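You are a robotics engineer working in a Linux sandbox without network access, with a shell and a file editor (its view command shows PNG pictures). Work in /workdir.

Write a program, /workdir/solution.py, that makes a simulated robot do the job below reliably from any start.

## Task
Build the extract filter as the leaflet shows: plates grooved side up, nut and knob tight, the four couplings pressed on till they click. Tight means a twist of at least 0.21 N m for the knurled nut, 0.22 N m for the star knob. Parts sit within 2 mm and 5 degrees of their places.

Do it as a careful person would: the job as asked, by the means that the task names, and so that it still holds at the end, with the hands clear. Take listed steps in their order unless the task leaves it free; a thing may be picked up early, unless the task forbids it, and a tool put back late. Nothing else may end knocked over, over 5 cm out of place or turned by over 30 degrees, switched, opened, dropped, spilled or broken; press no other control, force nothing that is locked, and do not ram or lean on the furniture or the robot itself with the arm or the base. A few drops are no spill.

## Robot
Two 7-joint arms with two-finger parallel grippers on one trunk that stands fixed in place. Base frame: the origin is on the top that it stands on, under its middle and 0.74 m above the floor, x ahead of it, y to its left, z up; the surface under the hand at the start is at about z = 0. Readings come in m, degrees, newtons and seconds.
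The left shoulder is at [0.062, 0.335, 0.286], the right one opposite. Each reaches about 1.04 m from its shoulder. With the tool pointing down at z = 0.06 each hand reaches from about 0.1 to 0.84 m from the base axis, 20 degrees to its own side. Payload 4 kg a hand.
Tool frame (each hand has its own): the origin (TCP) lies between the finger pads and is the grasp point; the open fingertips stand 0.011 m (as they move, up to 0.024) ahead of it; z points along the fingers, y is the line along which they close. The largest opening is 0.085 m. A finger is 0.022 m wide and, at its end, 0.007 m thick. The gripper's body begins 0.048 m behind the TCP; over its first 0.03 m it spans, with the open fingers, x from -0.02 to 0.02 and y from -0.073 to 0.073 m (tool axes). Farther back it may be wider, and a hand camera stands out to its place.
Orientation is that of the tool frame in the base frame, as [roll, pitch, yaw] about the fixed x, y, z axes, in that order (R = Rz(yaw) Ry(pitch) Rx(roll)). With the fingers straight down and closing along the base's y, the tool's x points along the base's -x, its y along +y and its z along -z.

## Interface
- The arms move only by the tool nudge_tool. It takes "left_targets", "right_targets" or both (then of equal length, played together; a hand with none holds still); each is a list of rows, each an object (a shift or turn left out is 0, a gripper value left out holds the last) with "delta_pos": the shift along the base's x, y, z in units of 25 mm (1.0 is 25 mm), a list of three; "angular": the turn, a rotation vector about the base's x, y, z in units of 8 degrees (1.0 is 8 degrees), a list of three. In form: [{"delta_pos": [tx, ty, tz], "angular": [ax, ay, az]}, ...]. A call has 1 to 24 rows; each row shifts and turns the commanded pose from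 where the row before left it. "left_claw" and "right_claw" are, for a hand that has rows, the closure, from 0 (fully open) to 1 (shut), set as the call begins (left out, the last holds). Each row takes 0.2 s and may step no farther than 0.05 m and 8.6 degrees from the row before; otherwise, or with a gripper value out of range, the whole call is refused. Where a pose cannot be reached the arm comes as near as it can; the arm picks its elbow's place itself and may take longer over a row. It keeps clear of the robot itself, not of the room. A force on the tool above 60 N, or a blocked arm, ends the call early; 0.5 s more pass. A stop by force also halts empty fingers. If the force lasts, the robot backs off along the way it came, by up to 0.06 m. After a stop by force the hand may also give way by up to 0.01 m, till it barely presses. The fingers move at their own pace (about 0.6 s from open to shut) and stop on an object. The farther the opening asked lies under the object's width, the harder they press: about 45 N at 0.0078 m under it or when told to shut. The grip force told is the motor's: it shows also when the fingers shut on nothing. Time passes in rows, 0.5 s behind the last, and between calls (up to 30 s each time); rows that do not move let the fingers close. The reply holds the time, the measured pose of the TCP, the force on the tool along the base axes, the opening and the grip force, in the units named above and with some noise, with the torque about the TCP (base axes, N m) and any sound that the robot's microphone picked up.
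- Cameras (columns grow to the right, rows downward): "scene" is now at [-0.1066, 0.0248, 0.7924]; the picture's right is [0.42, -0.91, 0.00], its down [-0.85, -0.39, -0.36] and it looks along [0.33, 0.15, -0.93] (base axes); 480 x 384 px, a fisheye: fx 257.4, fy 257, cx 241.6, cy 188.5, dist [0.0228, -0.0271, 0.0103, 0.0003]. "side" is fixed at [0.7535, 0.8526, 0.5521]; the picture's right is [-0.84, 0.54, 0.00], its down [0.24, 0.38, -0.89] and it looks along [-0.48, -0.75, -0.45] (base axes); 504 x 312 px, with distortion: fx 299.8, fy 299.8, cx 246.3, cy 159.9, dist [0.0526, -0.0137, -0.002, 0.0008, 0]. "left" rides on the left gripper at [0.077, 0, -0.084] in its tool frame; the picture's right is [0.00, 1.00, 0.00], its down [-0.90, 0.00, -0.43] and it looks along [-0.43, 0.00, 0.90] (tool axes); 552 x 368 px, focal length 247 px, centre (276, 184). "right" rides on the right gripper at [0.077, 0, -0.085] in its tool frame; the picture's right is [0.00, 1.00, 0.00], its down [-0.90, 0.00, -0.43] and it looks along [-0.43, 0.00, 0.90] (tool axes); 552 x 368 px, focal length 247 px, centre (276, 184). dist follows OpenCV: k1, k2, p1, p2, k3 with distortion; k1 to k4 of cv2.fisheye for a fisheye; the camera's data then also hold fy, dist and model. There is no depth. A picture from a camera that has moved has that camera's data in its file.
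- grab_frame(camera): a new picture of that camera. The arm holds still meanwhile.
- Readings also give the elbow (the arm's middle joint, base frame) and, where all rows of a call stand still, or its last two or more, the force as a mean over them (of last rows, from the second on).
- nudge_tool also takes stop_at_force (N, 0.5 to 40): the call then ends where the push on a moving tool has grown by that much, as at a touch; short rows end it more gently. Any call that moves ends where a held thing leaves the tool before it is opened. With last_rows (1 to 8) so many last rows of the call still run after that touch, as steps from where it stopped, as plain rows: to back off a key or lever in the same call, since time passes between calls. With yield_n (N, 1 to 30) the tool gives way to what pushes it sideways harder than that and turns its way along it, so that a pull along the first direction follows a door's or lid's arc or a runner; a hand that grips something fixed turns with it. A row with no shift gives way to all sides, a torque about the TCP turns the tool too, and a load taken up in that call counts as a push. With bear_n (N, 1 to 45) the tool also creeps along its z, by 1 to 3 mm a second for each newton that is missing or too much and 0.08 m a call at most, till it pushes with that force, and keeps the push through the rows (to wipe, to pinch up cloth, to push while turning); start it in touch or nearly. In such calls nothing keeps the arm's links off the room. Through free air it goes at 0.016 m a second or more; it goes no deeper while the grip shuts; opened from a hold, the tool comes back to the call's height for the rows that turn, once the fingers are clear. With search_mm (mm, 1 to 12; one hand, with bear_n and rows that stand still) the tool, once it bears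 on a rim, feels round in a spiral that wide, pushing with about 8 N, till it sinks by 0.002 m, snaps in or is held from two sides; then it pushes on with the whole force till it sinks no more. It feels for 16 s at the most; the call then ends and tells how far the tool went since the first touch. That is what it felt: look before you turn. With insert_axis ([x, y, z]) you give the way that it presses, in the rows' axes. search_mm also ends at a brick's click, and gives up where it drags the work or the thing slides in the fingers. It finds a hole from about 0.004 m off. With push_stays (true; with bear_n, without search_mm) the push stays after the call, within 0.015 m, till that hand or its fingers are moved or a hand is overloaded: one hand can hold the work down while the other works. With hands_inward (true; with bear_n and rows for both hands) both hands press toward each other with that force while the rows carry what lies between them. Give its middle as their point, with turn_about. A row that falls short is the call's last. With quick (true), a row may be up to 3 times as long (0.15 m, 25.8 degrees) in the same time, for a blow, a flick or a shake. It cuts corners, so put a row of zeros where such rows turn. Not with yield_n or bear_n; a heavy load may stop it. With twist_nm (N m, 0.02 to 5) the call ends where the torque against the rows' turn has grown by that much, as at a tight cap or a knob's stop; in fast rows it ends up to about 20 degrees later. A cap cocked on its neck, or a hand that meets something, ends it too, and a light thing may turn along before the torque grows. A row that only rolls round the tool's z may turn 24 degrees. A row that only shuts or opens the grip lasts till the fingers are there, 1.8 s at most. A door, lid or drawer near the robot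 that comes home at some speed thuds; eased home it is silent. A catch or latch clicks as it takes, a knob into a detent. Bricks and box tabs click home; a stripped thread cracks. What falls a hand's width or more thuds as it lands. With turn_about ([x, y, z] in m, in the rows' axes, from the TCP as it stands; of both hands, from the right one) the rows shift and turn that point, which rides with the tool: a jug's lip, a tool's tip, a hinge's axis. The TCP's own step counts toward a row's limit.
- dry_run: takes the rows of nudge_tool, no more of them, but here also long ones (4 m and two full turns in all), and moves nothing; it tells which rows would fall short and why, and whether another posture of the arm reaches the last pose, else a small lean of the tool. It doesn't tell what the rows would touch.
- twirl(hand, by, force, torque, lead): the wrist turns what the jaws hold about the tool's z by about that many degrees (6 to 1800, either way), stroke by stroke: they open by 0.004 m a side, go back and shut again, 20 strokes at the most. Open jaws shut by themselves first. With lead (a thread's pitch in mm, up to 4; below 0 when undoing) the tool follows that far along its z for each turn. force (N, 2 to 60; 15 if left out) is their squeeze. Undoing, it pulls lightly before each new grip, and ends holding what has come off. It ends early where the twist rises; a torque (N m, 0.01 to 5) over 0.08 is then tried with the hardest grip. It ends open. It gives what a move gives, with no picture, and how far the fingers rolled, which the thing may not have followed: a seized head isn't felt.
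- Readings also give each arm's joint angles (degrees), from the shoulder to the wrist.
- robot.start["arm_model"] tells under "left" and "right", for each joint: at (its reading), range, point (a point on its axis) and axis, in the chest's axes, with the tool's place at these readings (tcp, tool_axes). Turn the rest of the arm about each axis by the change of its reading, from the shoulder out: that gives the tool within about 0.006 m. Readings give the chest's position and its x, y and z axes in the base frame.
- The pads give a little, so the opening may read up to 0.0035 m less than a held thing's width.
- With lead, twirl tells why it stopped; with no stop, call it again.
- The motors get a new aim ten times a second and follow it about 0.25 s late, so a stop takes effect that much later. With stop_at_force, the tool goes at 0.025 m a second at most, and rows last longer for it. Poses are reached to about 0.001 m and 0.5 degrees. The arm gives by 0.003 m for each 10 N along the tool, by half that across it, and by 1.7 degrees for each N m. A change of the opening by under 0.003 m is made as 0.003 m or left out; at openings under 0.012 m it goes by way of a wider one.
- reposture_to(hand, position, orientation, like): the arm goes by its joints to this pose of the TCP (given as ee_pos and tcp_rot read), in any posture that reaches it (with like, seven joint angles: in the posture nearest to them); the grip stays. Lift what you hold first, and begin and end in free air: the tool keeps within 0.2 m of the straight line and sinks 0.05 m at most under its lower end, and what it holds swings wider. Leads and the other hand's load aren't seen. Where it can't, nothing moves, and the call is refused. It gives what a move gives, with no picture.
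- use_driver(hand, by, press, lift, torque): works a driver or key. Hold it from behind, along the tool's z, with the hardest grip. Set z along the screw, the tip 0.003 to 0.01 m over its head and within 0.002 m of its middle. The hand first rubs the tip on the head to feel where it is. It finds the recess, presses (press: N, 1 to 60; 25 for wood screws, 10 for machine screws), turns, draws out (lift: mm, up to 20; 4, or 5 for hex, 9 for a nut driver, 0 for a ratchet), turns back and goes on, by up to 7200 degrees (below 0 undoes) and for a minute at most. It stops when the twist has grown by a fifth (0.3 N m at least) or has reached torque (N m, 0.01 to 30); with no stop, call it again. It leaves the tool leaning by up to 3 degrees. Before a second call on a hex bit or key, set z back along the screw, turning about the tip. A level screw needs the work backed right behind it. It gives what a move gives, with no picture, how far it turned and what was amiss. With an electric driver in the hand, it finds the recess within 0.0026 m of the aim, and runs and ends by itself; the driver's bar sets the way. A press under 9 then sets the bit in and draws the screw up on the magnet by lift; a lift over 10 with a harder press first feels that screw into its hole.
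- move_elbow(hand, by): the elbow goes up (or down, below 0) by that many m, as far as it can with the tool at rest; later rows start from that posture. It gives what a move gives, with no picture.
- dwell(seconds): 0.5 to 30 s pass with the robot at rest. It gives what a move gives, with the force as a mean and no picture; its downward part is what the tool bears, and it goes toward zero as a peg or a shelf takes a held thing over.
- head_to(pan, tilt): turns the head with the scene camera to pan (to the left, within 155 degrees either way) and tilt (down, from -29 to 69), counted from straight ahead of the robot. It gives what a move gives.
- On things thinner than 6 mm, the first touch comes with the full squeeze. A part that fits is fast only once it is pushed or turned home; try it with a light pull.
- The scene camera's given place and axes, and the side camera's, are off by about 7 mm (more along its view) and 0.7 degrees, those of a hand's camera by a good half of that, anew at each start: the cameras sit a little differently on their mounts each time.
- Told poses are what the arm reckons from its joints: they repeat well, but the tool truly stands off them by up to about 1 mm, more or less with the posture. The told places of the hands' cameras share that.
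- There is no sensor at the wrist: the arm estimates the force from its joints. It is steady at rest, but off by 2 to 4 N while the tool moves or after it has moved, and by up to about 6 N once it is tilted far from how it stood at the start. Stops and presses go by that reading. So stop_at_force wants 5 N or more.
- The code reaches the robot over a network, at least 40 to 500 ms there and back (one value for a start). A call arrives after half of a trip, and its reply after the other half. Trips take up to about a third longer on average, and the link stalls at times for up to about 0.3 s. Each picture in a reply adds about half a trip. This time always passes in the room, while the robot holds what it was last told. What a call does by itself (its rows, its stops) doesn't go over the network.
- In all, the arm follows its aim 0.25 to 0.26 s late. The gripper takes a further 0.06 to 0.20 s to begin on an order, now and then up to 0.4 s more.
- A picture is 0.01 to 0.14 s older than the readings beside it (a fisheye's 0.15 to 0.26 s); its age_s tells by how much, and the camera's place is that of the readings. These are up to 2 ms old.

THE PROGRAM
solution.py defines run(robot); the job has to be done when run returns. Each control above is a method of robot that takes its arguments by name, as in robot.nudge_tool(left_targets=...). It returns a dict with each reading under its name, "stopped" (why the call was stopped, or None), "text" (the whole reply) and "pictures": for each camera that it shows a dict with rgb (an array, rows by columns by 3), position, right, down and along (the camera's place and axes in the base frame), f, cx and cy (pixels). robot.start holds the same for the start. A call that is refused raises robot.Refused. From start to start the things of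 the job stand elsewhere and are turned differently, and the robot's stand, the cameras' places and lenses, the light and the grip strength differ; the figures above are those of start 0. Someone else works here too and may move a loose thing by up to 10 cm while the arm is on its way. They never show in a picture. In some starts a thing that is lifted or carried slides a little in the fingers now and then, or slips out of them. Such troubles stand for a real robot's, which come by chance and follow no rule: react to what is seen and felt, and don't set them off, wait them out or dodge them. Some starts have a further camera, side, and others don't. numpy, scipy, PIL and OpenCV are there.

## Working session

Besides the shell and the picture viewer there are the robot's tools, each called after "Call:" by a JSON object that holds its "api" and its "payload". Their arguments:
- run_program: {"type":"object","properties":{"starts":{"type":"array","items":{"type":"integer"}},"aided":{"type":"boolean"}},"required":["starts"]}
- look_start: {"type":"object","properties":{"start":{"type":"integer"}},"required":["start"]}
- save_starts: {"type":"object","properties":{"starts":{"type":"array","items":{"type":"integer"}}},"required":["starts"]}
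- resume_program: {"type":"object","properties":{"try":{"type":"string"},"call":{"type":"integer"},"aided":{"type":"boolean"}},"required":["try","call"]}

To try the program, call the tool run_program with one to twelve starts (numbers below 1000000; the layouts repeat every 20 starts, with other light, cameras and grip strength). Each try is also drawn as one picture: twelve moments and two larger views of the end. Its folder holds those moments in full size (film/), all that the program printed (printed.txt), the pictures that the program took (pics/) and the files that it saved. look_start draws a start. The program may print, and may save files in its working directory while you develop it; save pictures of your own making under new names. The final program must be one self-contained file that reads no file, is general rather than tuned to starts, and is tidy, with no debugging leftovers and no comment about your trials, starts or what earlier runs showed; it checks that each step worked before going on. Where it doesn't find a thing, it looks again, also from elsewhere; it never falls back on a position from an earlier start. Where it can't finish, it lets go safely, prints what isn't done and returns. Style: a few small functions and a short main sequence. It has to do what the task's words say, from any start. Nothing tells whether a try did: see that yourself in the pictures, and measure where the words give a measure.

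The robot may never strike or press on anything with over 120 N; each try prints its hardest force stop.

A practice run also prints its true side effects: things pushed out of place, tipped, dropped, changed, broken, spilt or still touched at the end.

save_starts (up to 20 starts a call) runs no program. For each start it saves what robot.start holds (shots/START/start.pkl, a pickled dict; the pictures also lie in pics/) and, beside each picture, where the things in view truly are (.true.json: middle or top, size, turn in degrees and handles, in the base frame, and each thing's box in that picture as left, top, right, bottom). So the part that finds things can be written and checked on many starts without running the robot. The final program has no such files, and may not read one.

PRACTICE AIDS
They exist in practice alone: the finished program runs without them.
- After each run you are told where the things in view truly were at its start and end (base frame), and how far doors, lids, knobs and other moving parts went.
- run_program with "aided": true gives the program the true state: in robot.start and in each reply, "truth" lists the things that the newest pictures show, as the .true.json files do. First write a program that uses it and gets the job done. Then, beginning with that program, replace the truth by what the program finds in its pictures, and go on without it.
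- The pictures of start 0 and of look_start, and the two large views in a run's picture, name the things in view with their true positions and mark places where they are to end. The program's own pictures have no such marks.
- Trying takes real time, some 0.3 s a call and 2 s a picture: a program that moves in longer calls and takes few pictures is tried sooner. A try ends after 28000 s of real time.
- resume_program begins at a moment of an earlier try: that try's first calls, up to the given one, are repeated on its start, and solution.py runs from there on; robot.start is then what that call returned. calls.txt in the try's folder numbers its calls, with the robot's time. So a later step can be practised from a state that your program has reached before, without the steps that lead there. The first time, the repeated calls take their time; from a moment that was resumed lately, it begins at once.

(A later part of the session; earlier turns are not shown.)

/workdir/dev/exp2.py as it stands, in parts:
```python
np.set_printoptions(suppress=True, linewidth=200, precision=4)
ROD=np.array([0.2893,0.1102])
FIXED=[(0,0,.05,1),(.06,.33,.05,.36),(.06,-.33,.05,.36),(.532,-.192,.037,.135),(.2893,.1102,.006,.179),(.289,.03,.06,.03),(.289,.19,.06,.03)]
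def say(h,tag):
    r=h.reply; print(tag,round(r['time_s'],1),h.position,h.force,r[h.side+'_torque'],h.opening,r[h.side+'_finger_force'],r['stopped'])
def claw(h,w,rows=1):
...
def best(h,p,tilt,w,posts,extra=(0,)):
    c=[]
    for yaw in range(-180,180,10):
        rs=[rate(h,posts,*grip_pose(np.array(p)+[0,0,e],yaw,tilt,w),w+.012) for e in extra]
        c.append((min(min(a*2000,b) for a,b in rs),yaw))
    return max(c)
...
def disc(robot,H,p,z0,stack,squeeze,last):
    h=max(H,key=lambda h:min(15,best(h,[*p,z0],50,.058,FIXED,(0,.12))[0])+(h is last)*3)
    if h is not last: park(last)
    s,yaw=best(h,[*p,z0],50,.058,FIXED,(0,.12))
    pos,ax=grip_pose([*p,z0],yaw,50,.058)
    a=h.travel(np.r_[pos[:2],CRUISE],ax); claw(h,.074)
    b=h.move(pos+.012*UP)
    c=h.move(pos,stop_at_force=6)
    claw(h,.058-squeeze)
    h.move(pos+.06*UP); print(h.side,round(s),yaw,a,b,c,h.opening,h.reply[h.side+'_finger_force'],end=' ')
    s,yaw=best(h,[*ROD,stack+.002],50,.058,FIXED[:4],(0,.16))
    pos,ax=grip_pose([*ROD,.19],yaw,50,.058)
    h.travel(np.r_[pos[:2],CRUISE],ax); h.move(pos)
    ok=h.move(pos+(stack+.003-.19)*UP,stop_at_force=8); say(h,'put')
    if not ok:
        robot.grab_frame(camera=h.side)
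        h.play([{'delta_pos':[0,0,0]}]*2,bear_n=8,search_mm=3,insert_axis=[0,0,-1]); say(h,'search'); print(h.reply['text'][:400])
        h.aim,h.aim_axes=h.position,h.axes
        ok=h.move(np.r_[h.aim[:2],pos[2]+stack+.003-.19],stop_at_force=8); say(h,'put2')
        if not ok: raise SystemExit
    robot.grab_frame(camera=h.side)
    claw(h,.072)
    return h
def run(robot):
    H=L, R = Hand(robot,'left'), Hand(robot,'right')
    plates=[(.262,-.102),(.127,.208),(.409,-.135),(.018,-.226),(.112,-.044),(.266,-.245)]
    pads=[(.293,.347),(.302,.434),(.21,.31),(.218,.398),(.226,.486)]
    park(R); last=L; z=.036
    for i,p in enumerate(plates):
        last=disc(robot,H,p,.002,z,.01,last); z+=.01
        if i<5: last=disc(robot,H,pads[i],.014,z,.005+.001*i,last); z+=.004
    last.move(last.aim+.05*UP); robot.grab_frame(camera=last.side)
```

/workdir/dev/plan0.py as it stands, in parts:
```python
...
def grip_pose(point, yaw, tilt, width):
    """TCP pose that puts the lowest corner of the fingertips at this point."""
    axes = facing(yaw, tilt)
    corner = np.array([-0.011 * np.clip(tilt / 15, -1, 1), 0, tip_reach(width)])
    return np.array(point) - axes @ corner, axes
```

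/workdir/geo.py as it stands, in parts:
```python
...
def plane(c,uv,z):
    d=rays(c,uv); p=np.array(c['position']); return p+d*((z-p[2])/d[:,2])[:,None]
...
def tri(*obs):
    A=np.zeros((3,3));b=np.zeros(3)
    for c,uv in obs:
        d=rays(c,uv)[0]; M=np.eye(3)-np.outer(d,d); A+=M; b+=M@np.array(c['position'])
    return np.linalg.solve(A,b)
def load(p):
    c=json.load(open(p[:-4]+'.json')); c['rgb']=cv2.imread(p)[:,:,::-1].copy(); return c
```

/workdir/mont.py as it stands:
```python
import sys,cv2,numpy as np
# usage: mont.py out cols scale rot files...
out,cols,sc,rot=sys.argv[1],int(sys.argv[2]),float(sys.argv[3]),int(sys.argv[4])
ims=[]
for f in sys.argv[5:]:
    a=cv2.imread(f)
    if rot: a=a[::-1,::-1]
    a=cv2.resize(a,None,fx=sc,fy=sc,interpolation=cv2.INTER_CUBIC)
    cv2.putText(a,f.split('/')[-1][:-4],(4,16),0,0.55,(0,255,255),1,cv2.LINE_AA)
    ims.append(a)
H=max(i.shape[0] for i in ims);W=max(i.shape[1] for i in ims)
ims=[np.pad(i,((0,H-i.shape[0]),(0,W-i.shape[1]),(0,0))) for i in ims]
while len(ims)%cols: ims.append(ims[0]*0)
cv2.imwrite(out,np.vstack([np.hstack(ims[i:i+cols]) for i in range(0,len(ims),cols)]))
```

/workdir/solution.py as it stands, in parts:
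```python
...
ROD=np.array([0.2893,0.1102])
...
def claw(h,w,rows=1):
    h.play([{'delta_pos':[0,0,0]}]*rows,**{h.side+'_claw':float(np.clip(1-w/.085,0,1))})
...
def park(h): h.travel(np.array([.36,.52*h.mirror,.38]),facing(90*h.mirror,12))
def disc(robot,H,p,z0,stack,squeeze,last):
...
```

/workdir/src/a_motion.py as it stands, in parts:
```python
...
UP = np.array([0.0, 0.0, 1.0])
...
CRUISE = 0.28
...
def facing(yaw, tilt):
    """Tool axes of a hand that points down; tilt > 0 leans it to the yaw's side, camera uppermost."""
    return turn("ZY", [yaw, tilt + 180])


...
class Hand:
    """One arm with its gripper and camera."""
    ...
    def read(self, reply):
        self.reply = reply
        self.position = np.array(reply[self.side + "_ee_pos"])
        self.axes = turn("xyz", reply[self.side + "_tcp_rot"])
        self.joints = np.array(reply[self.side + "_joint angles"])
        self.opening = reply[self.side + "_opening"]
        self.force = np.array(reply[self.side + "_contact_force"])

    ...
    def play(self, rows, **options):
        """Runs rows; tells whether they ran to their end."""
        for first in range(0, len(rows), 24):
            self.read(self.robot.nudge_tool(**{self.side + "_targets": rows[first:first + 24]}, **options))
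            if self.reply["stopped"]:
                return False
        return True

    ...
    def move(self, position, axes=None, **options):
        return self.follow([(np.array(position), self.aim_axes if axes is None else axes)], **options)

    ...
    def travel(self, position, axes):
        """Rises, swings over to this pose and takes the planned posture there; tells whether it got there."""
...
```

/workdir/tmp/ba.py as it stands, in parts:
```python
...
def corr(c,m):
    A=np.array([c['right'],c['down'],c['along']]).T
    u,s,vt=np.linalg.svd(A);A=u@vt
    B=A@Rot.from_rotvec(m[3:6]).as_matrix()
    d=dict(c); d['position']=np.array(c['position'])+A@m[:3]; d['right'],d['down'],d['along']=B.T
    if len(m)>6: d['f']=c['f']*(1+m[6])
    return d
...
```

View /workdir/tmp/a.png

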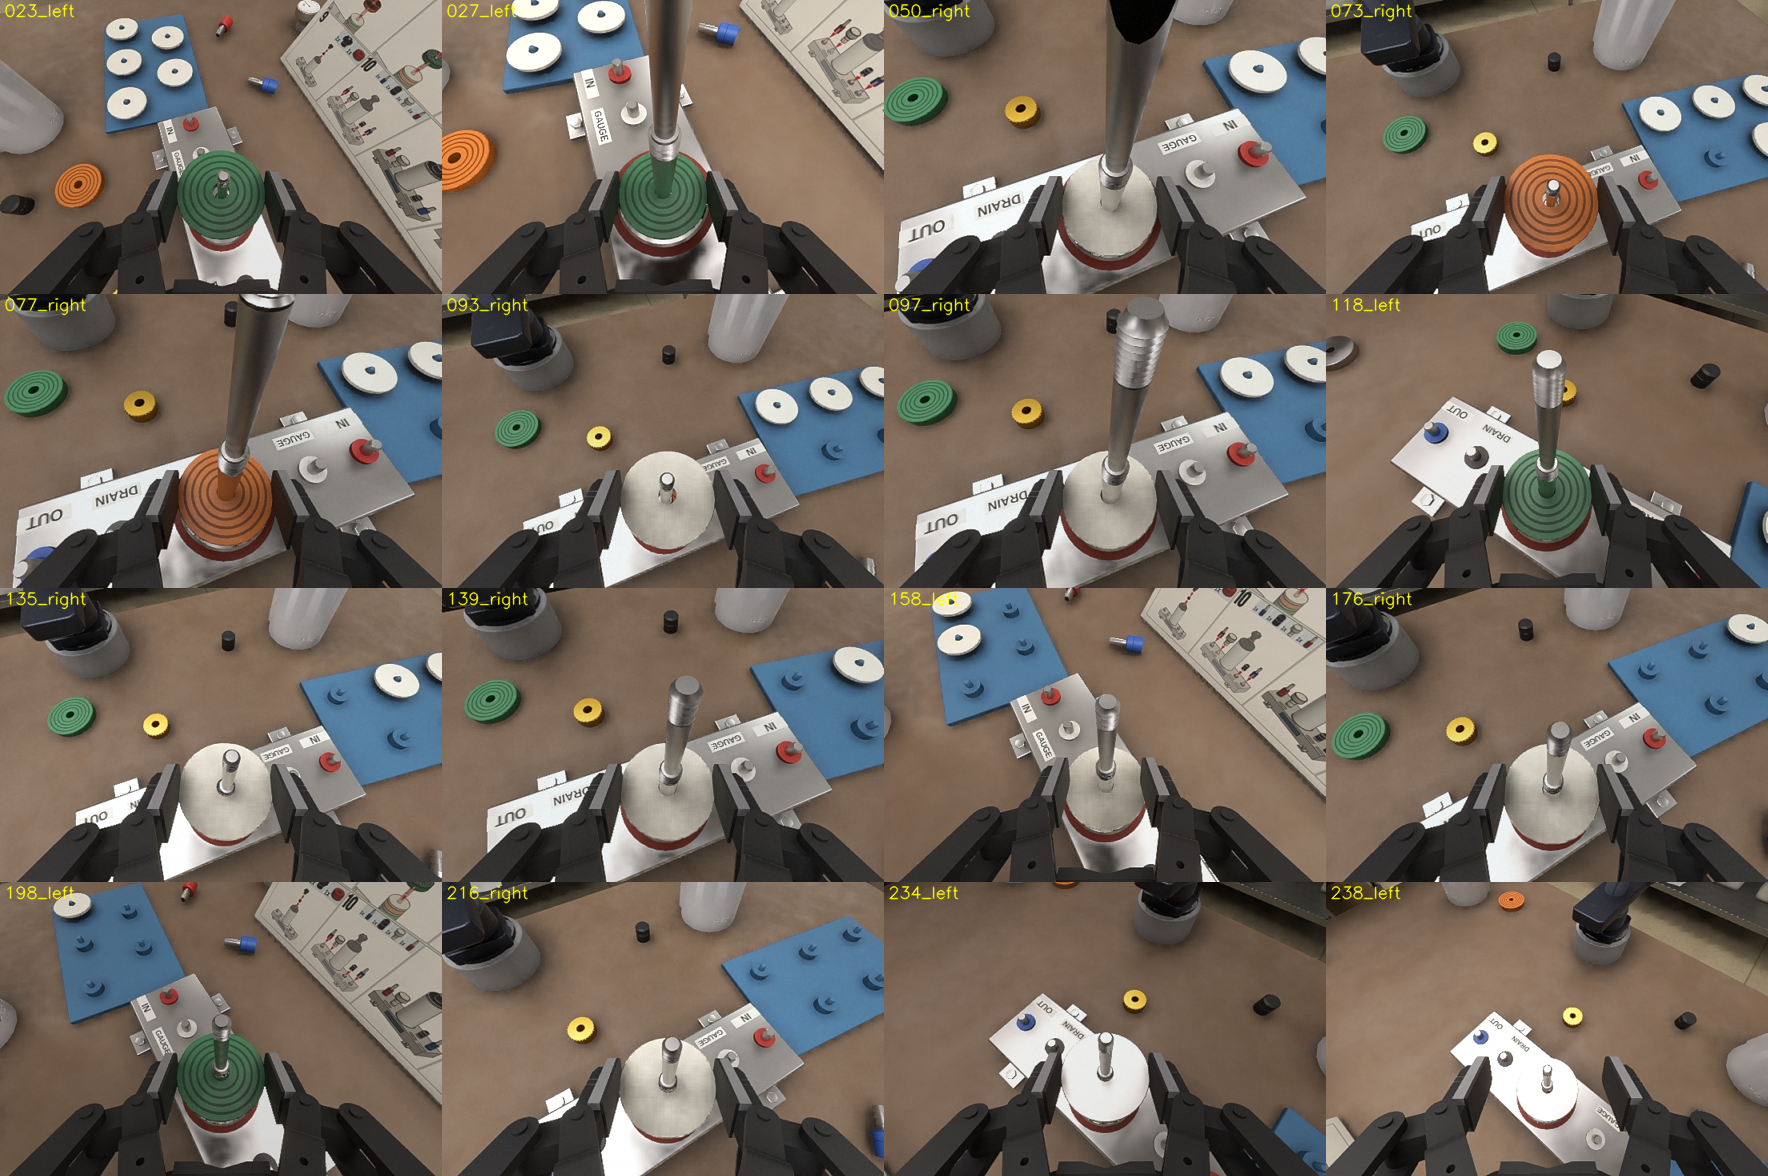

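```bash
cd /workdir
python3 - <<'E'
s=open('dev/exp2.py').read()
s=s.replace("h=max(H,key=lambda h:min(15,best(h,[*p,z0],50,.058,FIXED,(0,.12))[0])+(h is last)*3)","h=H[0] if p[1]>0 else H[1]")
s=s.replace("; print(h.reply['text'][:400])","").replace(".005+.001*i",".007").replace("ROD=np.array([0.2893,0.1102])","ROD=np.array([0.2899,0.1100])")
s=s.replace("r['stopped'])","str(r['stopped'])[:20])")
open('dev/exp2.py','w').write(s)
E
cat src/a_motion.py dev/plan0.py dev/exp2.py > solution.py
cat > tmp/t2.py <<'E'
import sys; sys.path.insert(0,'.'); sys.path.insert(0,'tmp')
from ba import *
m=np.load('tmp/cal0.npy')
a=corr(load('runs/007_start0/pics/010_left.png'),m); b=corr(load('runs/007_start0/pics/013_left.png'),m)
def P(u,v,off=0): return [(u-off)/1.5,v/1.5]
print('cap',tri((a,P(598,299)),(b,P(1514,140,828))))
print('blue',plane(b,P(1198,195,828),.011),plane(b,P(1220,216,828),.011))
print('red',plane(b,P(1211,328,828),.011),plane(b,P(1230,309,828),.011))
print('gauge',plane(b,P(1091,298,828),.042))
E
python3 tmp/t2.py; python3 mont.py tmp/a.png 3 1 0 runs/003_start0/pics/0{20,22,24,27,30,34}_left.png runs/003_start0/pics/0{38,40,43}_right.png
```

```text
cap [0.0561 0.2059 0.018 ]
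blue [[0.4325 0.273  0.011 ]] [[0.4053 0.2986 0.011 ]]
red [[0.4184 0.4486 0.011 ]] [[0.3928 0.4214 0.011 ]]
gauge [[0.5636 0.3976 0.042 ]]
```

Call:
{"api": "run_program", "payload": {"starts": [0]}}

```text
start 0: the program ran to its end; ended at 419 s after 179 calls; force stops 0; side effects: df pad0 is still touched; picture: runs/011_start0/film.png
truly, at the start (base frame, m): outlet plate middle [0.262, -0.102, 0.005], turned 9.0 degrees; filter pad middle [0.226, 0.486, 0.019], turned -95.0 degrees; inlet plate middle [0.018, -0.226, 0.005], turned 73.0 degrees; filter pad middle [0.218, 0.398, 0.019], turned -95.0 degrees; outlet plate middle [0.409, -0.135, 0.005], turned 78.0 degrees; filter pad middle [0.21, 0.31, 0.019], turned -95.0 degrees; inlet plate middle [0.127, 0.208, 0.005], turned 64.0 degrees; filter pad middle [0.302, 0.434, 0.019], turned -95.0 degrees; outlet plate middle [0.112, -0.044, 0.005], turned -75.0 degrees; filter pad middle [0.293, 0.347, 0.019], turned -95.0 degrees; pressure disc middle [0.266, -0.245, 0.005], turned 150.0 degrees; filter bell middle [0.532, -0.192, 0.068], turned 133.0 degrees; sealing washer middle [0.461, -0.298, 0.004], turned -111.0 degrees; knurled nut middle [0.167, 0.062, 0.007], turned 64.0 degrees; star knob middle [0.394, -0.389, 0.013], turned -110.0 degrees; inlet tail middle [0.411, 0.437, 0.011], turned -135.0 degrees
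truly, at the end (base frame, m): outlet plate middle [0.289, 0.11, 0.041], turned -121.0 degrees; filter pad middle [0.29, 0.11, 0.124], turned 13.0 degrees; inlet plate middle [0.29, 0.11, 0.082], turned 14.0 degrees; filter pad middle [0.29, 0.11, 0.089], turned -135.0 degrees; outlet plate middle [0.29, 0.11, 0.069], turned -41.0 degrees; filter pad middle [0.29, 0.11, 0.075], turned 53.0 degrees; inlet plate middle [0.291, 0.11, 0.055], turned -116.0 degrees; filter pad middle [0.291, 0.11, 0.062], turned 156.0 degrees; outlet plate middle [0.29, 0.11, 0.096], turned -66.0 degrees; filter pad middle [0.291, 0.11, 0.048], turned 44.0 degrees; pressure disc middle [0.266, -0.245, 0.005], turned 150.0 degrees; filter bell middle [0.532, -0.192, 0.068], turned 133.0 degrees; sealing washer middle [0.461, -0.298, 0.004], turned -111.0 degrees; knurled nut middle [0.167, 0.062, 0.007], turned 64.0 degrees; star knob middle [0.394, -0.389, 0.013], turned -110.0 degrees; inlet tail middle [0.411, 0.437, 0.011], turned -135.0 degrees
right 4 110 True True True 0.0567 44.2 put 50.3 [0.2972 0.1074 0.0607] [-0.6 -1.4  4.3] [0.0, -0.21, -0.19] 0.0567 43.8 None
left 4 -110 True True True 0.0559 21.7 put 96.4 [0.2956 0.1132 0.0697] [-2.9 -1.6  2.8] [-0.1, -0.19, -0.07] 0.0559 22.0 None
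left 1 -150 True True True 0.0581 38.1 put 133.8 [0.2963 0.1135 0.0744] [-1.4 -0.4  2.1] [0.07, -0.49, -0.16] 0.0581 38.3 None
left 5 140 True True True 0.0575 27.0 put 165.9 [0.2964 0.1139 0.0834] [-1.6  1.2  1.5] [-0.02, -0.41, 0.22] 0.0575 26.3 None
right 9 100 True True True 0.0572 44.3 put 211.5 [0.2974 0.1069 0.0879] [-0.7 -0.6  1.7] [-0.19, -0.19, -0.1] 0.0572 44.0 None
left 2 90 True True True 0.0575 26.7 put 246.9 [0.286  0.1041 0.1444] [-1.9 -0.1  1.5] [-0.34, -0.4, -0.03] 0.0575 26.3 stopped in row 2 (le
search 260.3 [0.2848 0.1024 0.0911] [-0.2 -0.4  1. ] [-0.07, -0.37, -0.06] 0.0575 25.9 stopped in row 2 (le
put2 261.1 [0.2848 0.1024 0.0982] [-0.1  0.7 -0.5] [-0.04, -0.27, -0.15] 0.0575 26.6 None
right 0 30 True True True 0.0559 40.1 put 299.6 [0.2972 0.106  0.1026] [-1.   0.8  1.4] [-0.34, -0.11, 0.01] 0.0559 39.6 None
left 2 -80 True True True 0.0559 21.6 put 335.1 [0.2859 0.1034 0.1117] [-0.6  0.  -0.7] [-0.06, -0.44, 0.06] 0.0559 21.5 None
right 4 -40 True True True 0.0575 38.4 put 368.5 [0.2973 0.106  0.1157] [ 0.6 -1.1  1.8] [-0.33, -0.26, -0.06] 0.0575 38.1 None
left 3 -70 True True True 0.0575 26.6 put 411.1 [0.2946 0.1147 0.1428] [-1.8 -1.5  3.7] [0.25, -0.39, -0.27] 0.0575 26.7 stopped in row 2 (le
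search 418.0 [0.2941 0.1145 0.1426] [-0.2 -1.   3.1] [0.14, -0.19, -0.19] 0.0575 26.0 stopped in row 2 (le
put2 419.0 [0.2943 0.1147 0.1422] [ 0.1 -0.3  2.6] [0.03, -0.18, -0.2] 0.0575 26.1 stopped in row 1 (le
```

View /workdir/tmp/a.png

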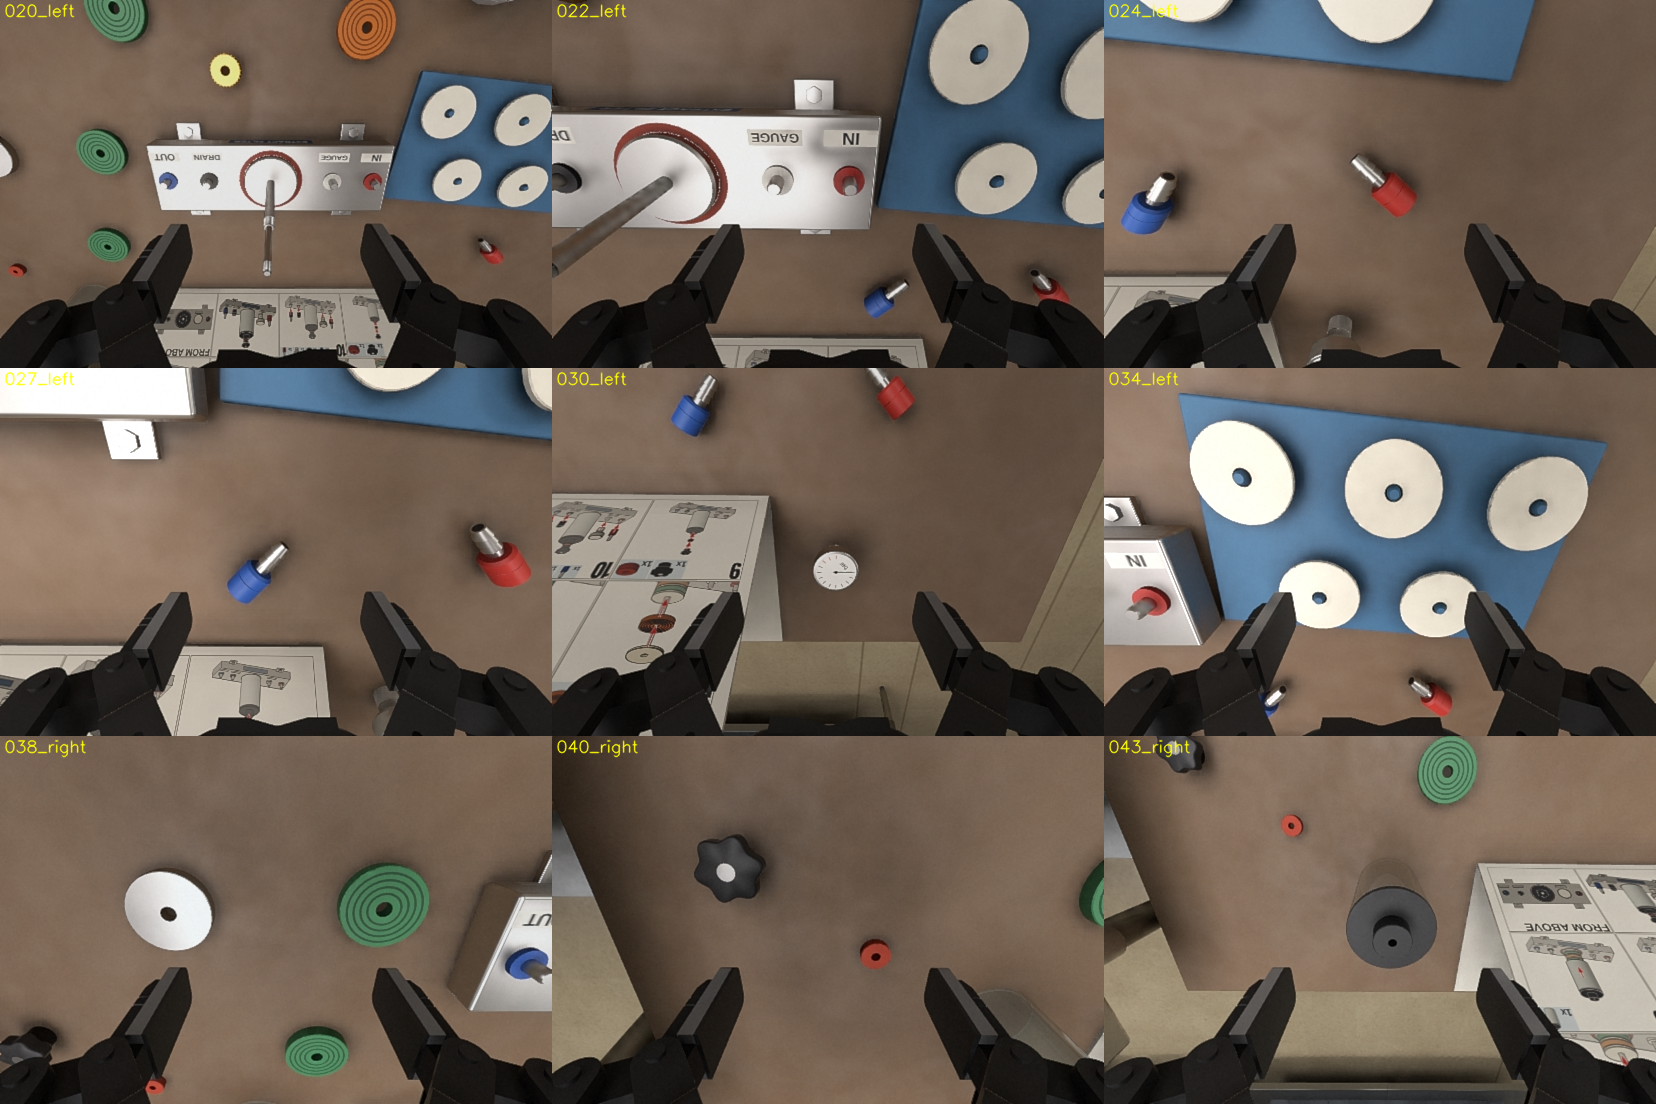

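```bash
cd /workdir; tail -7 runs/011_start0/calls.txt; ls runs/011_start0/pics | tail -4; cat > dev/exp3.py <<'E'
def run(robot):
    H=L, R = Hand(robot,'left'), Hand(robot,'right')
    print(robot.start['stopped']); h=L; say(h,'0'); print(h.reply['left_tcp_rot'])
    robot.grab_frame(camera='left')
    R.travel(np.array([.29,-.04,.13]),facing(-70,62)); robot.grab_frame(camera='right')
    for i in range(6):
        h.move(h.aim-.001*UP); say(h,'dn')
    robot.grab_frame(camera='left');robot.grab_frame(camera='right')
E
sed -n '1,/^def run/p' dev/exp2.py | head -n -1 > dev/common.py; cat src/a_motion.py dev/plan0.py dev/common.py dev/exp3.py > solution.py
```

```text
173 402.1 s nudge_tool
174 406.1 s nudge_tool
175 407.0 s nudge_tool
176 411.1 s nudge_tool
177 411.1 s grab_frame
178 418.0 s nudge_tool
179 419.0 s nudge_tool
195_right.json
195_right.png
216_left.json
216_left.png
```

Call:
{"api": "resume_program", "payload": {"try": "011_start0", "call": 176}}

```text
start 0: the program ran to its end; ended at 423 s after 13 calls; force stops 0; side effects: df pad0 is still touched; picture: runs/012_start0/film.png
truly, at the start (base frame, m): outlet plate middle [0.262, -0.102, 0.005], turned 9.0 degrees; filter pad middle [0.226, 0.486, 0.019], turned -95.0 degrees; inlet plate middle [0.018, -0.226, 0.005], turned 73.0 degrees; filter pad middle [0.218, 0.398, 0.019], turned -95.0 degrees; outlet plate middle [0.409, -0.135, 0.005], turned 78.0 degrees; filter pad middle [0.21, 0.31, 0.019], turned -95.0 degrees; inlet plate middle [0.127, 0.208, 0.005], turned 64.0 degrees; filter pad middle [0.302, 0.434, 0.019], turned -95.0 degrees; outlet plate middle [0.112, -0.044, 0.005], turned -75.0 degrees; filter pad middle [0.293, 0.347, 0.019], turned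 -95.0 degrees; pressure disc middle [0.266, -0.245, 0.005], turned 150.0 degrees; filter bell middle [0.532, -0.192, 0.068], turned 133.0 degrees; sealing washer middle [0.461, -0.298, 0.004], turned -111.0 degrees; knurled nut middle [0.167, 0.062, 0.007], turned 64.0 degrees; star knob middle [0.394, -0.389, 0.013], turned -110.0 degrees; inlet tail middle [0.411, 0.437, 0.011], turned -135.0 degrees
truly, at the end (base frame, m): outlet plate middle [0.289, 0.11, 0.041], turned -121.0 degrees; filter pad middle [0.29, 0.11, 0.124], turned 13.0 degrees; inlet plate middle [0.29, 0.11, 0.082], turned 14.0 degrees; filter pad middle [0.29, 0.11, 0.089], turned -135.0 degrees; outlet plate middle [0.29, 0.11, 0.069], turned -41.0 degrees; filter pad middle [0.29, 0.11, 0.075], turned 53.0 degrees; inlet plate middle [0.291, 0.11, 0.055], turned -116.0 degrees; filter pad middle [0.291, 0.11, 0.062], turned 156.0 degrees; outlet plate middle [0.29, 0.11, 0.096], turned -66.0 degrees; filter pad middle [0.291, 0.11, 0.048], turned 44.0 degrees; pressure disc middle [0.266, -0.245, 0.005], turned 150.0 degrees; filter bell middle [0.532, -0.192, 0.068], turned 133.0 degrees; knurled nut middle [0.167, 0.062, 0.007], turned 64.0 degrees; star knob middle [0.394, -0.389, 0.013], turned -110.0 degrees; inlet tail middle [0.411, 0.437, 0.011], turned -135.0 degrees; pressure gauge middle [0.566, 0.399, 0.021], turned -134.0 degrees
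stopped in row 2 (left hand): the force on the tool changed by as much as was asked; the commanded pose now lies on the row's line, as far along as the tool got
0 411.1 [0.2947 0.1147 0.1429] [-1.8 -1.5  3.7] [0.25, -0.39, -0.27] 0.0575 25.8 stopped in row 2 (le
[-179.5, -50.6, -140.4]
dn 419.1 [0.2948 0.1145 0.1432] [-4.  -2.7  6.4] [0.27, -0.36, -0.27] 0.0575 26.8 None
dn 419.9 [0.2948 0.1144 0.1429] [-4.1 -2.5  8.9] [0.28, -0.35, -0.27] 0.0575 26.5 None
dn 420.8 [0.2947 0.1144 0.1428] [-4.3 -2.2 11.5] [0.3, -0.38, -0.27] 0.0575 26.1 None
dn 421.5 [0.2947 0.1145 0.1428] [-4.3 -1.8 14.2] [0.28, -0.35, -0.25] 0.0575 26.3 None
dn 422.2 [0.2947 0.1145 0.1427] [-4.5 -1.9 16.5] [0.28, -0.34, -0.28] 0.0575 26.3 None
dn 423.0 [0.2946 0.1144 0.1426] [-4.3 -1.6 19.1] [0.29, -0.31, -0.29] 0.0575 26.5 None
```

```bash
cd /workdir; cat > crop.py <<'E'
import sys,cv2,numpy as np
# usage: crop.py out cols scale x0 y0 x1 y1 files...
out,cols,sc=sys.argv[1],int(sys.argv[2]),float(sys.argv[3]); x0,y0,x1,y1=map(int,sys.argv[4:8]); ims=[]
for f in sys.argv[8:]:
    a=cv2.resize(cv2.imread(f)[y0:y1,x0:x1],None,fx=sc,fy=sc,interpolation=cv2.INTER_CUBIC)
    cv2.putText(a,f.split('/')[-1][:-4],(4,16),0,0.55,(0,255,255),1,cv2.LINE_AA); ims.append(a)
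while len(ims)%cols: ims.append(ims[0]*0)
cv2.imwrite(out,np.vstack([np.hstack(ims[i:i+cols]) for i in range(0,len(ims),cols)]))
E
ls runs/012_start0/pics/*.png; python3 crop.py tmp/a.png 2 3.5 160 60 390 330 $(ls runs/012_start0/pics/*.png | tail -2)
```

```text
runs/012_start0/pics/217_left.png
runs/012_start0/pics/221_right.png
runs/012_start0/pics/228_left.png
runs/012_start0/pics/229_right.png
```

View /workdir/tmp/a.png

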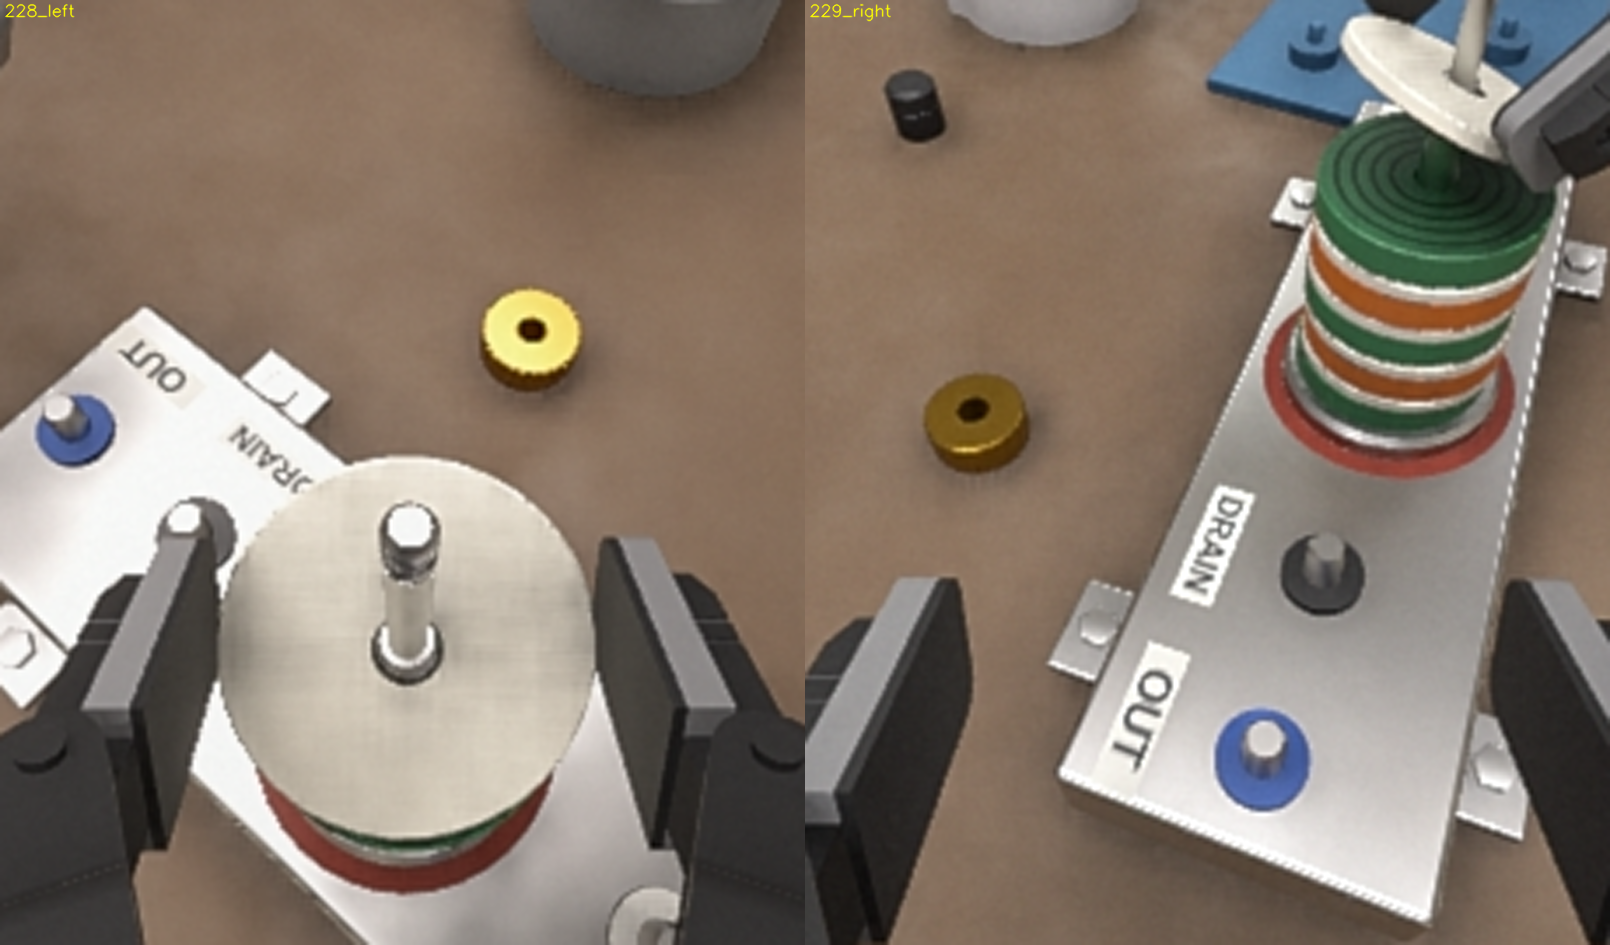

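```bash
cd /workdir
cat > dev/exp3.py <<'E'
def snd(h): print([l for l in h.reply['text'].split('\n') if not l.startswith(('left_','right_','time_s','chest','head'))])
def run(robot):
    H=L, R = Hand(robot,'left'), Hand(robot,'right')
    h=L; claw(h,.07); snd(h); robot.grab_frame(camera='left')
    disc(robot,H,(.266,-.245),.002,.106,.01,L)
    R.move(R.aim+.1*UP); park(R)
    h=L; p=[.167,.062,.002]
    s,yaw=best(h,p,0,.031,FIXED,(0,.12)); print(s,yaw)
    pos,ax=grip_pose(p,yaw,0,.031)
    h.travel(np.r_[pos[:2],CRUISE],ax); claw(h,.05); h.move(pos+.06*UP); robot.grab_frame(camera='left')
    h.move(pos+.01*UP); h.move(pos,stop_at_force=6); claw(h,.02); say(h,'grip'); robot.grab_frame(camera='left')
    s,yaw=best(h,[*ROD,.12],0,.031,FIXED[:4],(0,.08)); print(s,yaw)
    pos,ax=grip_pose([*ROD,.19],yaw,0,.031)
    h.travel(np.r_[pos[:2],CRUISE],ax); h.move(pos); robot.grab_frame(camera='left')
    h.move(pos-.05*UP,stop_at_force=8); say(h,'thin'); robot.grab_frame(camera='left')
    h.move(pos-.075*UP,step=.001,stop_at_force=6); say(h,'shoulder'); snd(h); robot.grab_frame(camera='left')
E
cat src/a_motion.py dev/plan0.py dev/common.py dev/exp3.py > solution.py
```

```text
(no output)
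```

Call:
{"api": "resume_program", "payload": {"try": "011_start0", "call": 176}}

```text
start 0: the program ran to its end; ended at 493 s after 47 calls; force stops 0; side effects: df nut is still touched; picture: runs/013_start0/film.png
truly, at the start (base frame, m): outlet plate middle [0.262, -0.102, 0.005], turned 9.0 degrees; filter pad middle [0.226, 0.486, 0.019], turned -95.0 degrees; inlet plate middle [0.018, -0.226, 0.005], turned 73.0 degrees; filter pad middle [0.218, 0.398, 0.019], turned -95.0 degrees; outlet plate middle [0.409, -0.135, 0.005], turned 78.0 degrees; filter pad middle [0.21, 0.31, 0.019], turned -95.0 degrees; inlet plate middle [0.127, 0.208, 0.005], turned 64.0 degrees; filter pad middle [0.302, 0.434, 0.019], turned -95.0 degrees; outlet plate middle [0.112, -0.044, 0.005], turned -75.0 degrees; filter pad middle [0.293, 0.347, 0.019], turned -95.0 degrees; pressure disc middle [0.266, -0.245, 0.005], turned 150.0 degrees; filter bell middle [0.532, -0.192, 0.068], turned 133.0 degrees; sealing washer middle [0.461, -0.298, 0.004], turned -111.0 degrees; knurled nut middle [0.167, 0.062, 0.007], turned 64.0 degrees; star knob middle [0.394, -0.389, 0.013], turned -110.0 degrees; inlet tail middle [0.411, 0.437, 0.011], turned -135.0 degrees
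truly, at the end (base frame, m): outlet plate middle [0.289, 0.11, 0.041], turned -121.0 degrees; filter pad middle [0.29, 0.111, 0.103], turned 18.0 degrees; inlet plate middle [0.29, 0.11, 0.082], turned 14.0 degrees; filter pad middle [0.29, 0.11, 0.089], turned -135.0 degrees; outlet plate middle [0.29, 0.11, 0.069], turned -41.0 degrees; filter pad middle [0.29, 0.11, 0.075], turned 53.0 degrees; inlet plate middle [0.291, 0.11, 0.055], turned -116.0 degrees; filter pad middle [0.291, 0.11, 0.062], turned 156.0 degrees; outlet plate middle [0.29, 0.11, 0.096], turned -66.0 degrees; filter pad middle [0.291, 0.11, 0.048], turned 44.0 degrees; pressure disc middle [0.29, 0.11, 0.11], turned -11.0 degrees; filter bell middle [0.532, -0.192, 0.068], turned 133.0 degrees; sealing washer middle [0.461, -0.298, 0.004], turned -111.0 degrees; knurled nut middle [0.291, 0.109, 0.133], turned 95.0 degrees; star knob middle [0.394, -0.389, 0.013], turned -110.0 degrees; inlet tail middle [0.411, 0.437, 0.011], turned -135.0 degrees
["left joints allow a turn about the tool's z of: [140.0, -360.0]"]
right 3 130 True True True 0.0567 44.7 put 453.6 [0.2964 0.1057 0.13  ] [-0.5 -0.4  1.4] [-0.25, -0.22, -0.1] 0.0567 44.2 None
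0.004489627145579433 80
grip 479.3 [0.167  0.0619 0.0258] [ 1.9 -1.4  4.5] [0.12, -0.01, -0.05] 0.0321 45.1 None
28.75928792554445 110
thin 489.4 [0.29   0.1099 0.1633] [ 0.  -0.2  0.6] [-0.04, 0.04, 0.02] 0.0321 44.9 None
shoulder 493.0 [0.2896 0.11   0.152 ] [-1.  -0.4  1.4] [0.13, -0.1, 0.15] 0.0321 44.5 stopped in row 15 (l
["left joints allow a turn about the tool's z of: [230.0, -290.0]", "stopped in row 15 (left hand): the force on the tool changed by as much as was asked; the commanded pose now lies on the row's line, as far along as the tool got"]
```

```bash
cd /workdir; python3 crop.py tmp/a.png 3 2.4 160 100 390 368 $(ls runs/013_start0/pics/*.png | tail -5); tail -2 runs/013_start0/calls.txt
cat >> dev/common.py <<'E'
def snd(h): print([l[:330] for l in h.reply['text'].split('\n') if not l.startswith(('left_','right_','time_s','chest','head'))])
Z=[{'delta_pos':[0,0,0]}]
E
cat > dev/exp3.py <<'E'
def run(robot):
    H=L, R = Hand(robot,'left'), Hand(robot,'right')
    h=L
    h.play(Z*2,bear_n=8,search_mm=3); say(h,'search'); snd(h); robot.grab_frame(camera='left')
    for i in range(3):
        h.read(robot.twirl(hand='left',by=1080,lead=1.5,torque=.3)); say(h,'twirl'); snd(h); robot.grab_frame(camera='left')
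        print(sorted(k for k in h.reply if not k.startswith(('left_','right_'))))
        if 'twist' in h.reply['text']: break
E
cat src/a_motion.py dev/plan0.py dev/common.py dev/exp3.py > solution.py
```

```text
222 493.0 s nudge_tool
223 493.0 s grab_frame
```

View /workdir/tmp/a.png

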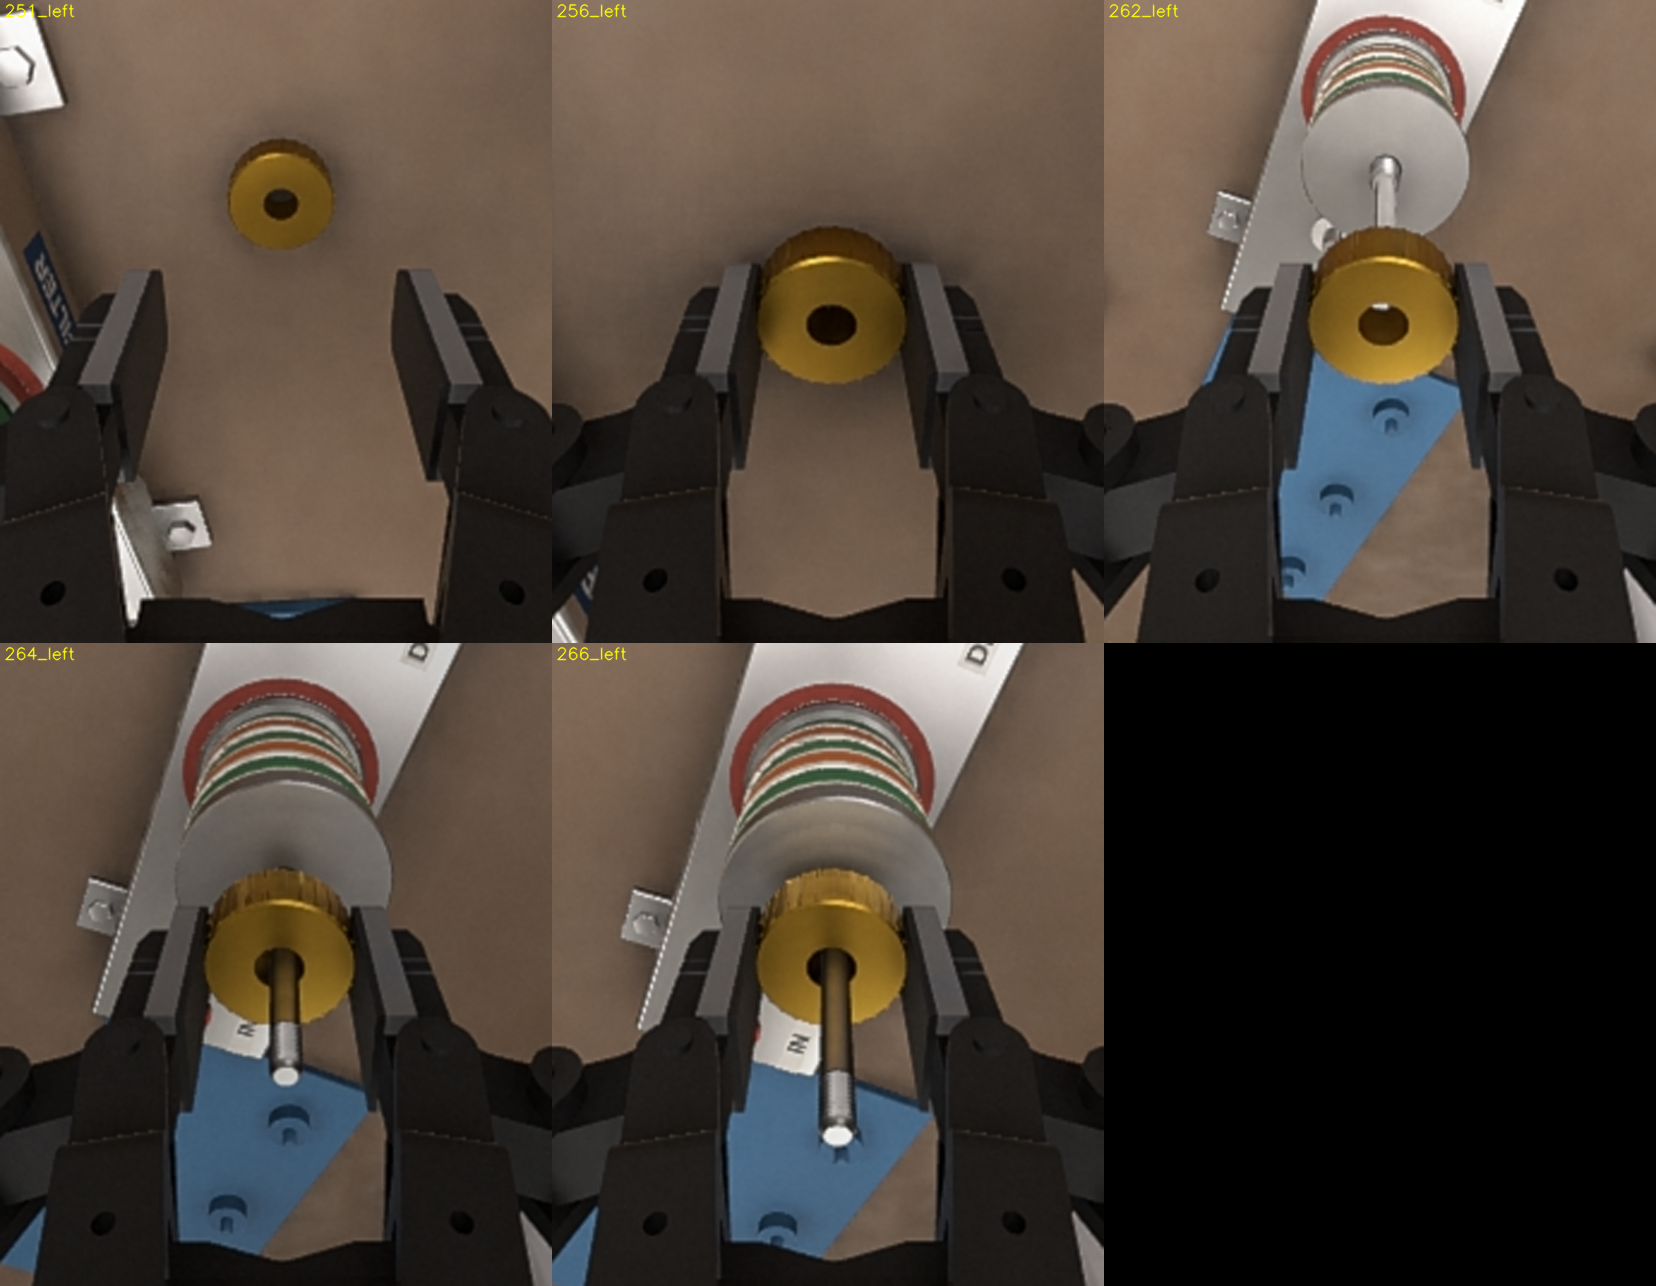

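Call:
{"api": "resume_program", "payload": {"try": "013_start0", "call": 223}}

```text
start 0: the program ran to its end; ended at 705 s after 8 calls; force stops 0; side effects: none; picture: runs/014_start0/film.png
truly, at the start (base frame, m): outlet plate middle [0.262, -0.102, 0.005], turned 9.0 degrees; filter pad middle [0.226, 0.486, 0.019], turned -95.0 degrees; inlet plate middle [0.018, -0.226, 0.005], turned 73.0 degrees; filter pad middle [0.218, 0.398, 0.019], turned -95.0 degrees; outlet plate middle [0.409, -0.135, 0.005], turned 78.0 degrees; filter pad middle [0.21, 0.31, 0.019], turned -95.0 degrees; inlet plate middle [0.127, 0.208, 0.005], turned 64.0 degrees; filter pad middle [0.302, 0.434, 0.019], turned -95.0 degrees; outlet plate middle [0.112, -0.044, 0.005], turned -75.0 degrees; filter pad middle [0.293, 0.347, 0.019], turned -95.0 degrees; pressure disc middle [0.266, -0.245, 0.005], turned 150.0 degrees; filter bell middle [0.532, -0.192, 0.068], turned 133.0 degrees; sealing washer middle [0.461, -0.298, 0.004], turned -111.0 degrees; knurled nut middle [0.167, 0.062, 0.007], turned 64.0 degrees; star knob middle [0.394, -0.389, 0.013], turned -110.0 degrees; inlet tail middle [0.411, 0.437, 0.011], turned -135.0 degrees
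truly, at the end (base frame, m): outlet plate middle [0.289, 0.11, 0.041], turned -121.0 degrees; filter pad middle [0.29, 0.111, 0.104], turned 18.0 degrees; inlet plate middle [0.29, 0.11, 0.083], turned 14.0 degrees; filter pad middle [0.29, 0.11, 0.09], turned -135.0 degrees; outlet plate middle [0.29, 0.11, 0.069], turned -41.0 degrees; filter pad middle [0.29, 0.11, 0.076], turned 53.0 degrees; inlet plate middle [0.291, 0.11, 0.055], turned -116.0 degrees; filter pad middle [0.291, 0.11, 0.062], turned 156.0 degrees; outlet plate middle [0.29, 0.11, 0.097], turned -66.0 degrees; filter pad middle [0.291, 0.11, 0.048], turned 44.0 degrees; pressure disc middle [0.29, 0.11, 0.11], turned -11.0 degrees; filter bell middle [0.532, -0.192, 0.068], turned 133.0 degrees; sealing washer middle [0.461, -0.298, 0.004], turned -111.0 degrees; knurled nut middle [0.29, 0.11, 0.122], turned -168.0 degrees; star knob middle [0.394, -0.389, 0.013], turned -110.0 degrees; inlet tail middle [0.411, 0.437, 0.011], turned -135.0 degrees
search 499.0 [0.2888 0.1105 0.1471] [-0.3 -0.3  1.4] [0.13, -0.09, 0.06] 0.0321 45.5 stopped in row 2 (le
["left joints allow a turn about the tool's z of: [230.0, -290.0]", 'the left tool went since the first touch: [-0.0006, 0.0001, -0.0043]', 'stopped in row 2 (left hand): it sank and bears again, or is held from two sides; the commanded pose is now the measured one']
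twirl 564.7 [0.2897 0.1098 0.1457] [-1.4 -0.1  0.2] [-0.14, -0.37, 0.07] 0.0481 0.1 None
['fingers rolled: 930.0', 'strokes: 6']
['chest axes', 'chest position', 'fingers rolled', 'head pan, tilt', 'pictures', 'stopped', 'strokes', 'text', 'time_s']
twirl 625.5 [0.2896 0.109  0.1456] [-1.4 -1.3  1.8] [0.09, -0.25, -0.04] 0.0481 0.1 None
['fingers rolled: 720.0', 'strokes: 5']
['chest axes', 'chest position', 'fingers rolled', 'head pan, tilt', 'pictures', 'stopped', 'strokes', 'text', 'time_s']
twirl 705.0 [0.2891 0.1092 0.1454] [ 0.1 -1.5  1.9] [0.2, -0.14, 0.1] 0.0481 0.0 the twist at the wri
['fingers rolled: 784.0', 'strokes: 7', 'stopped: the twist at the wrist rose to the torque asked for']
['chest axes', 'chest position', 'fingers rolled', 'head pan, tilt', 'pictures', 'stopped', 'strokes', 'text', 'time_s']
```

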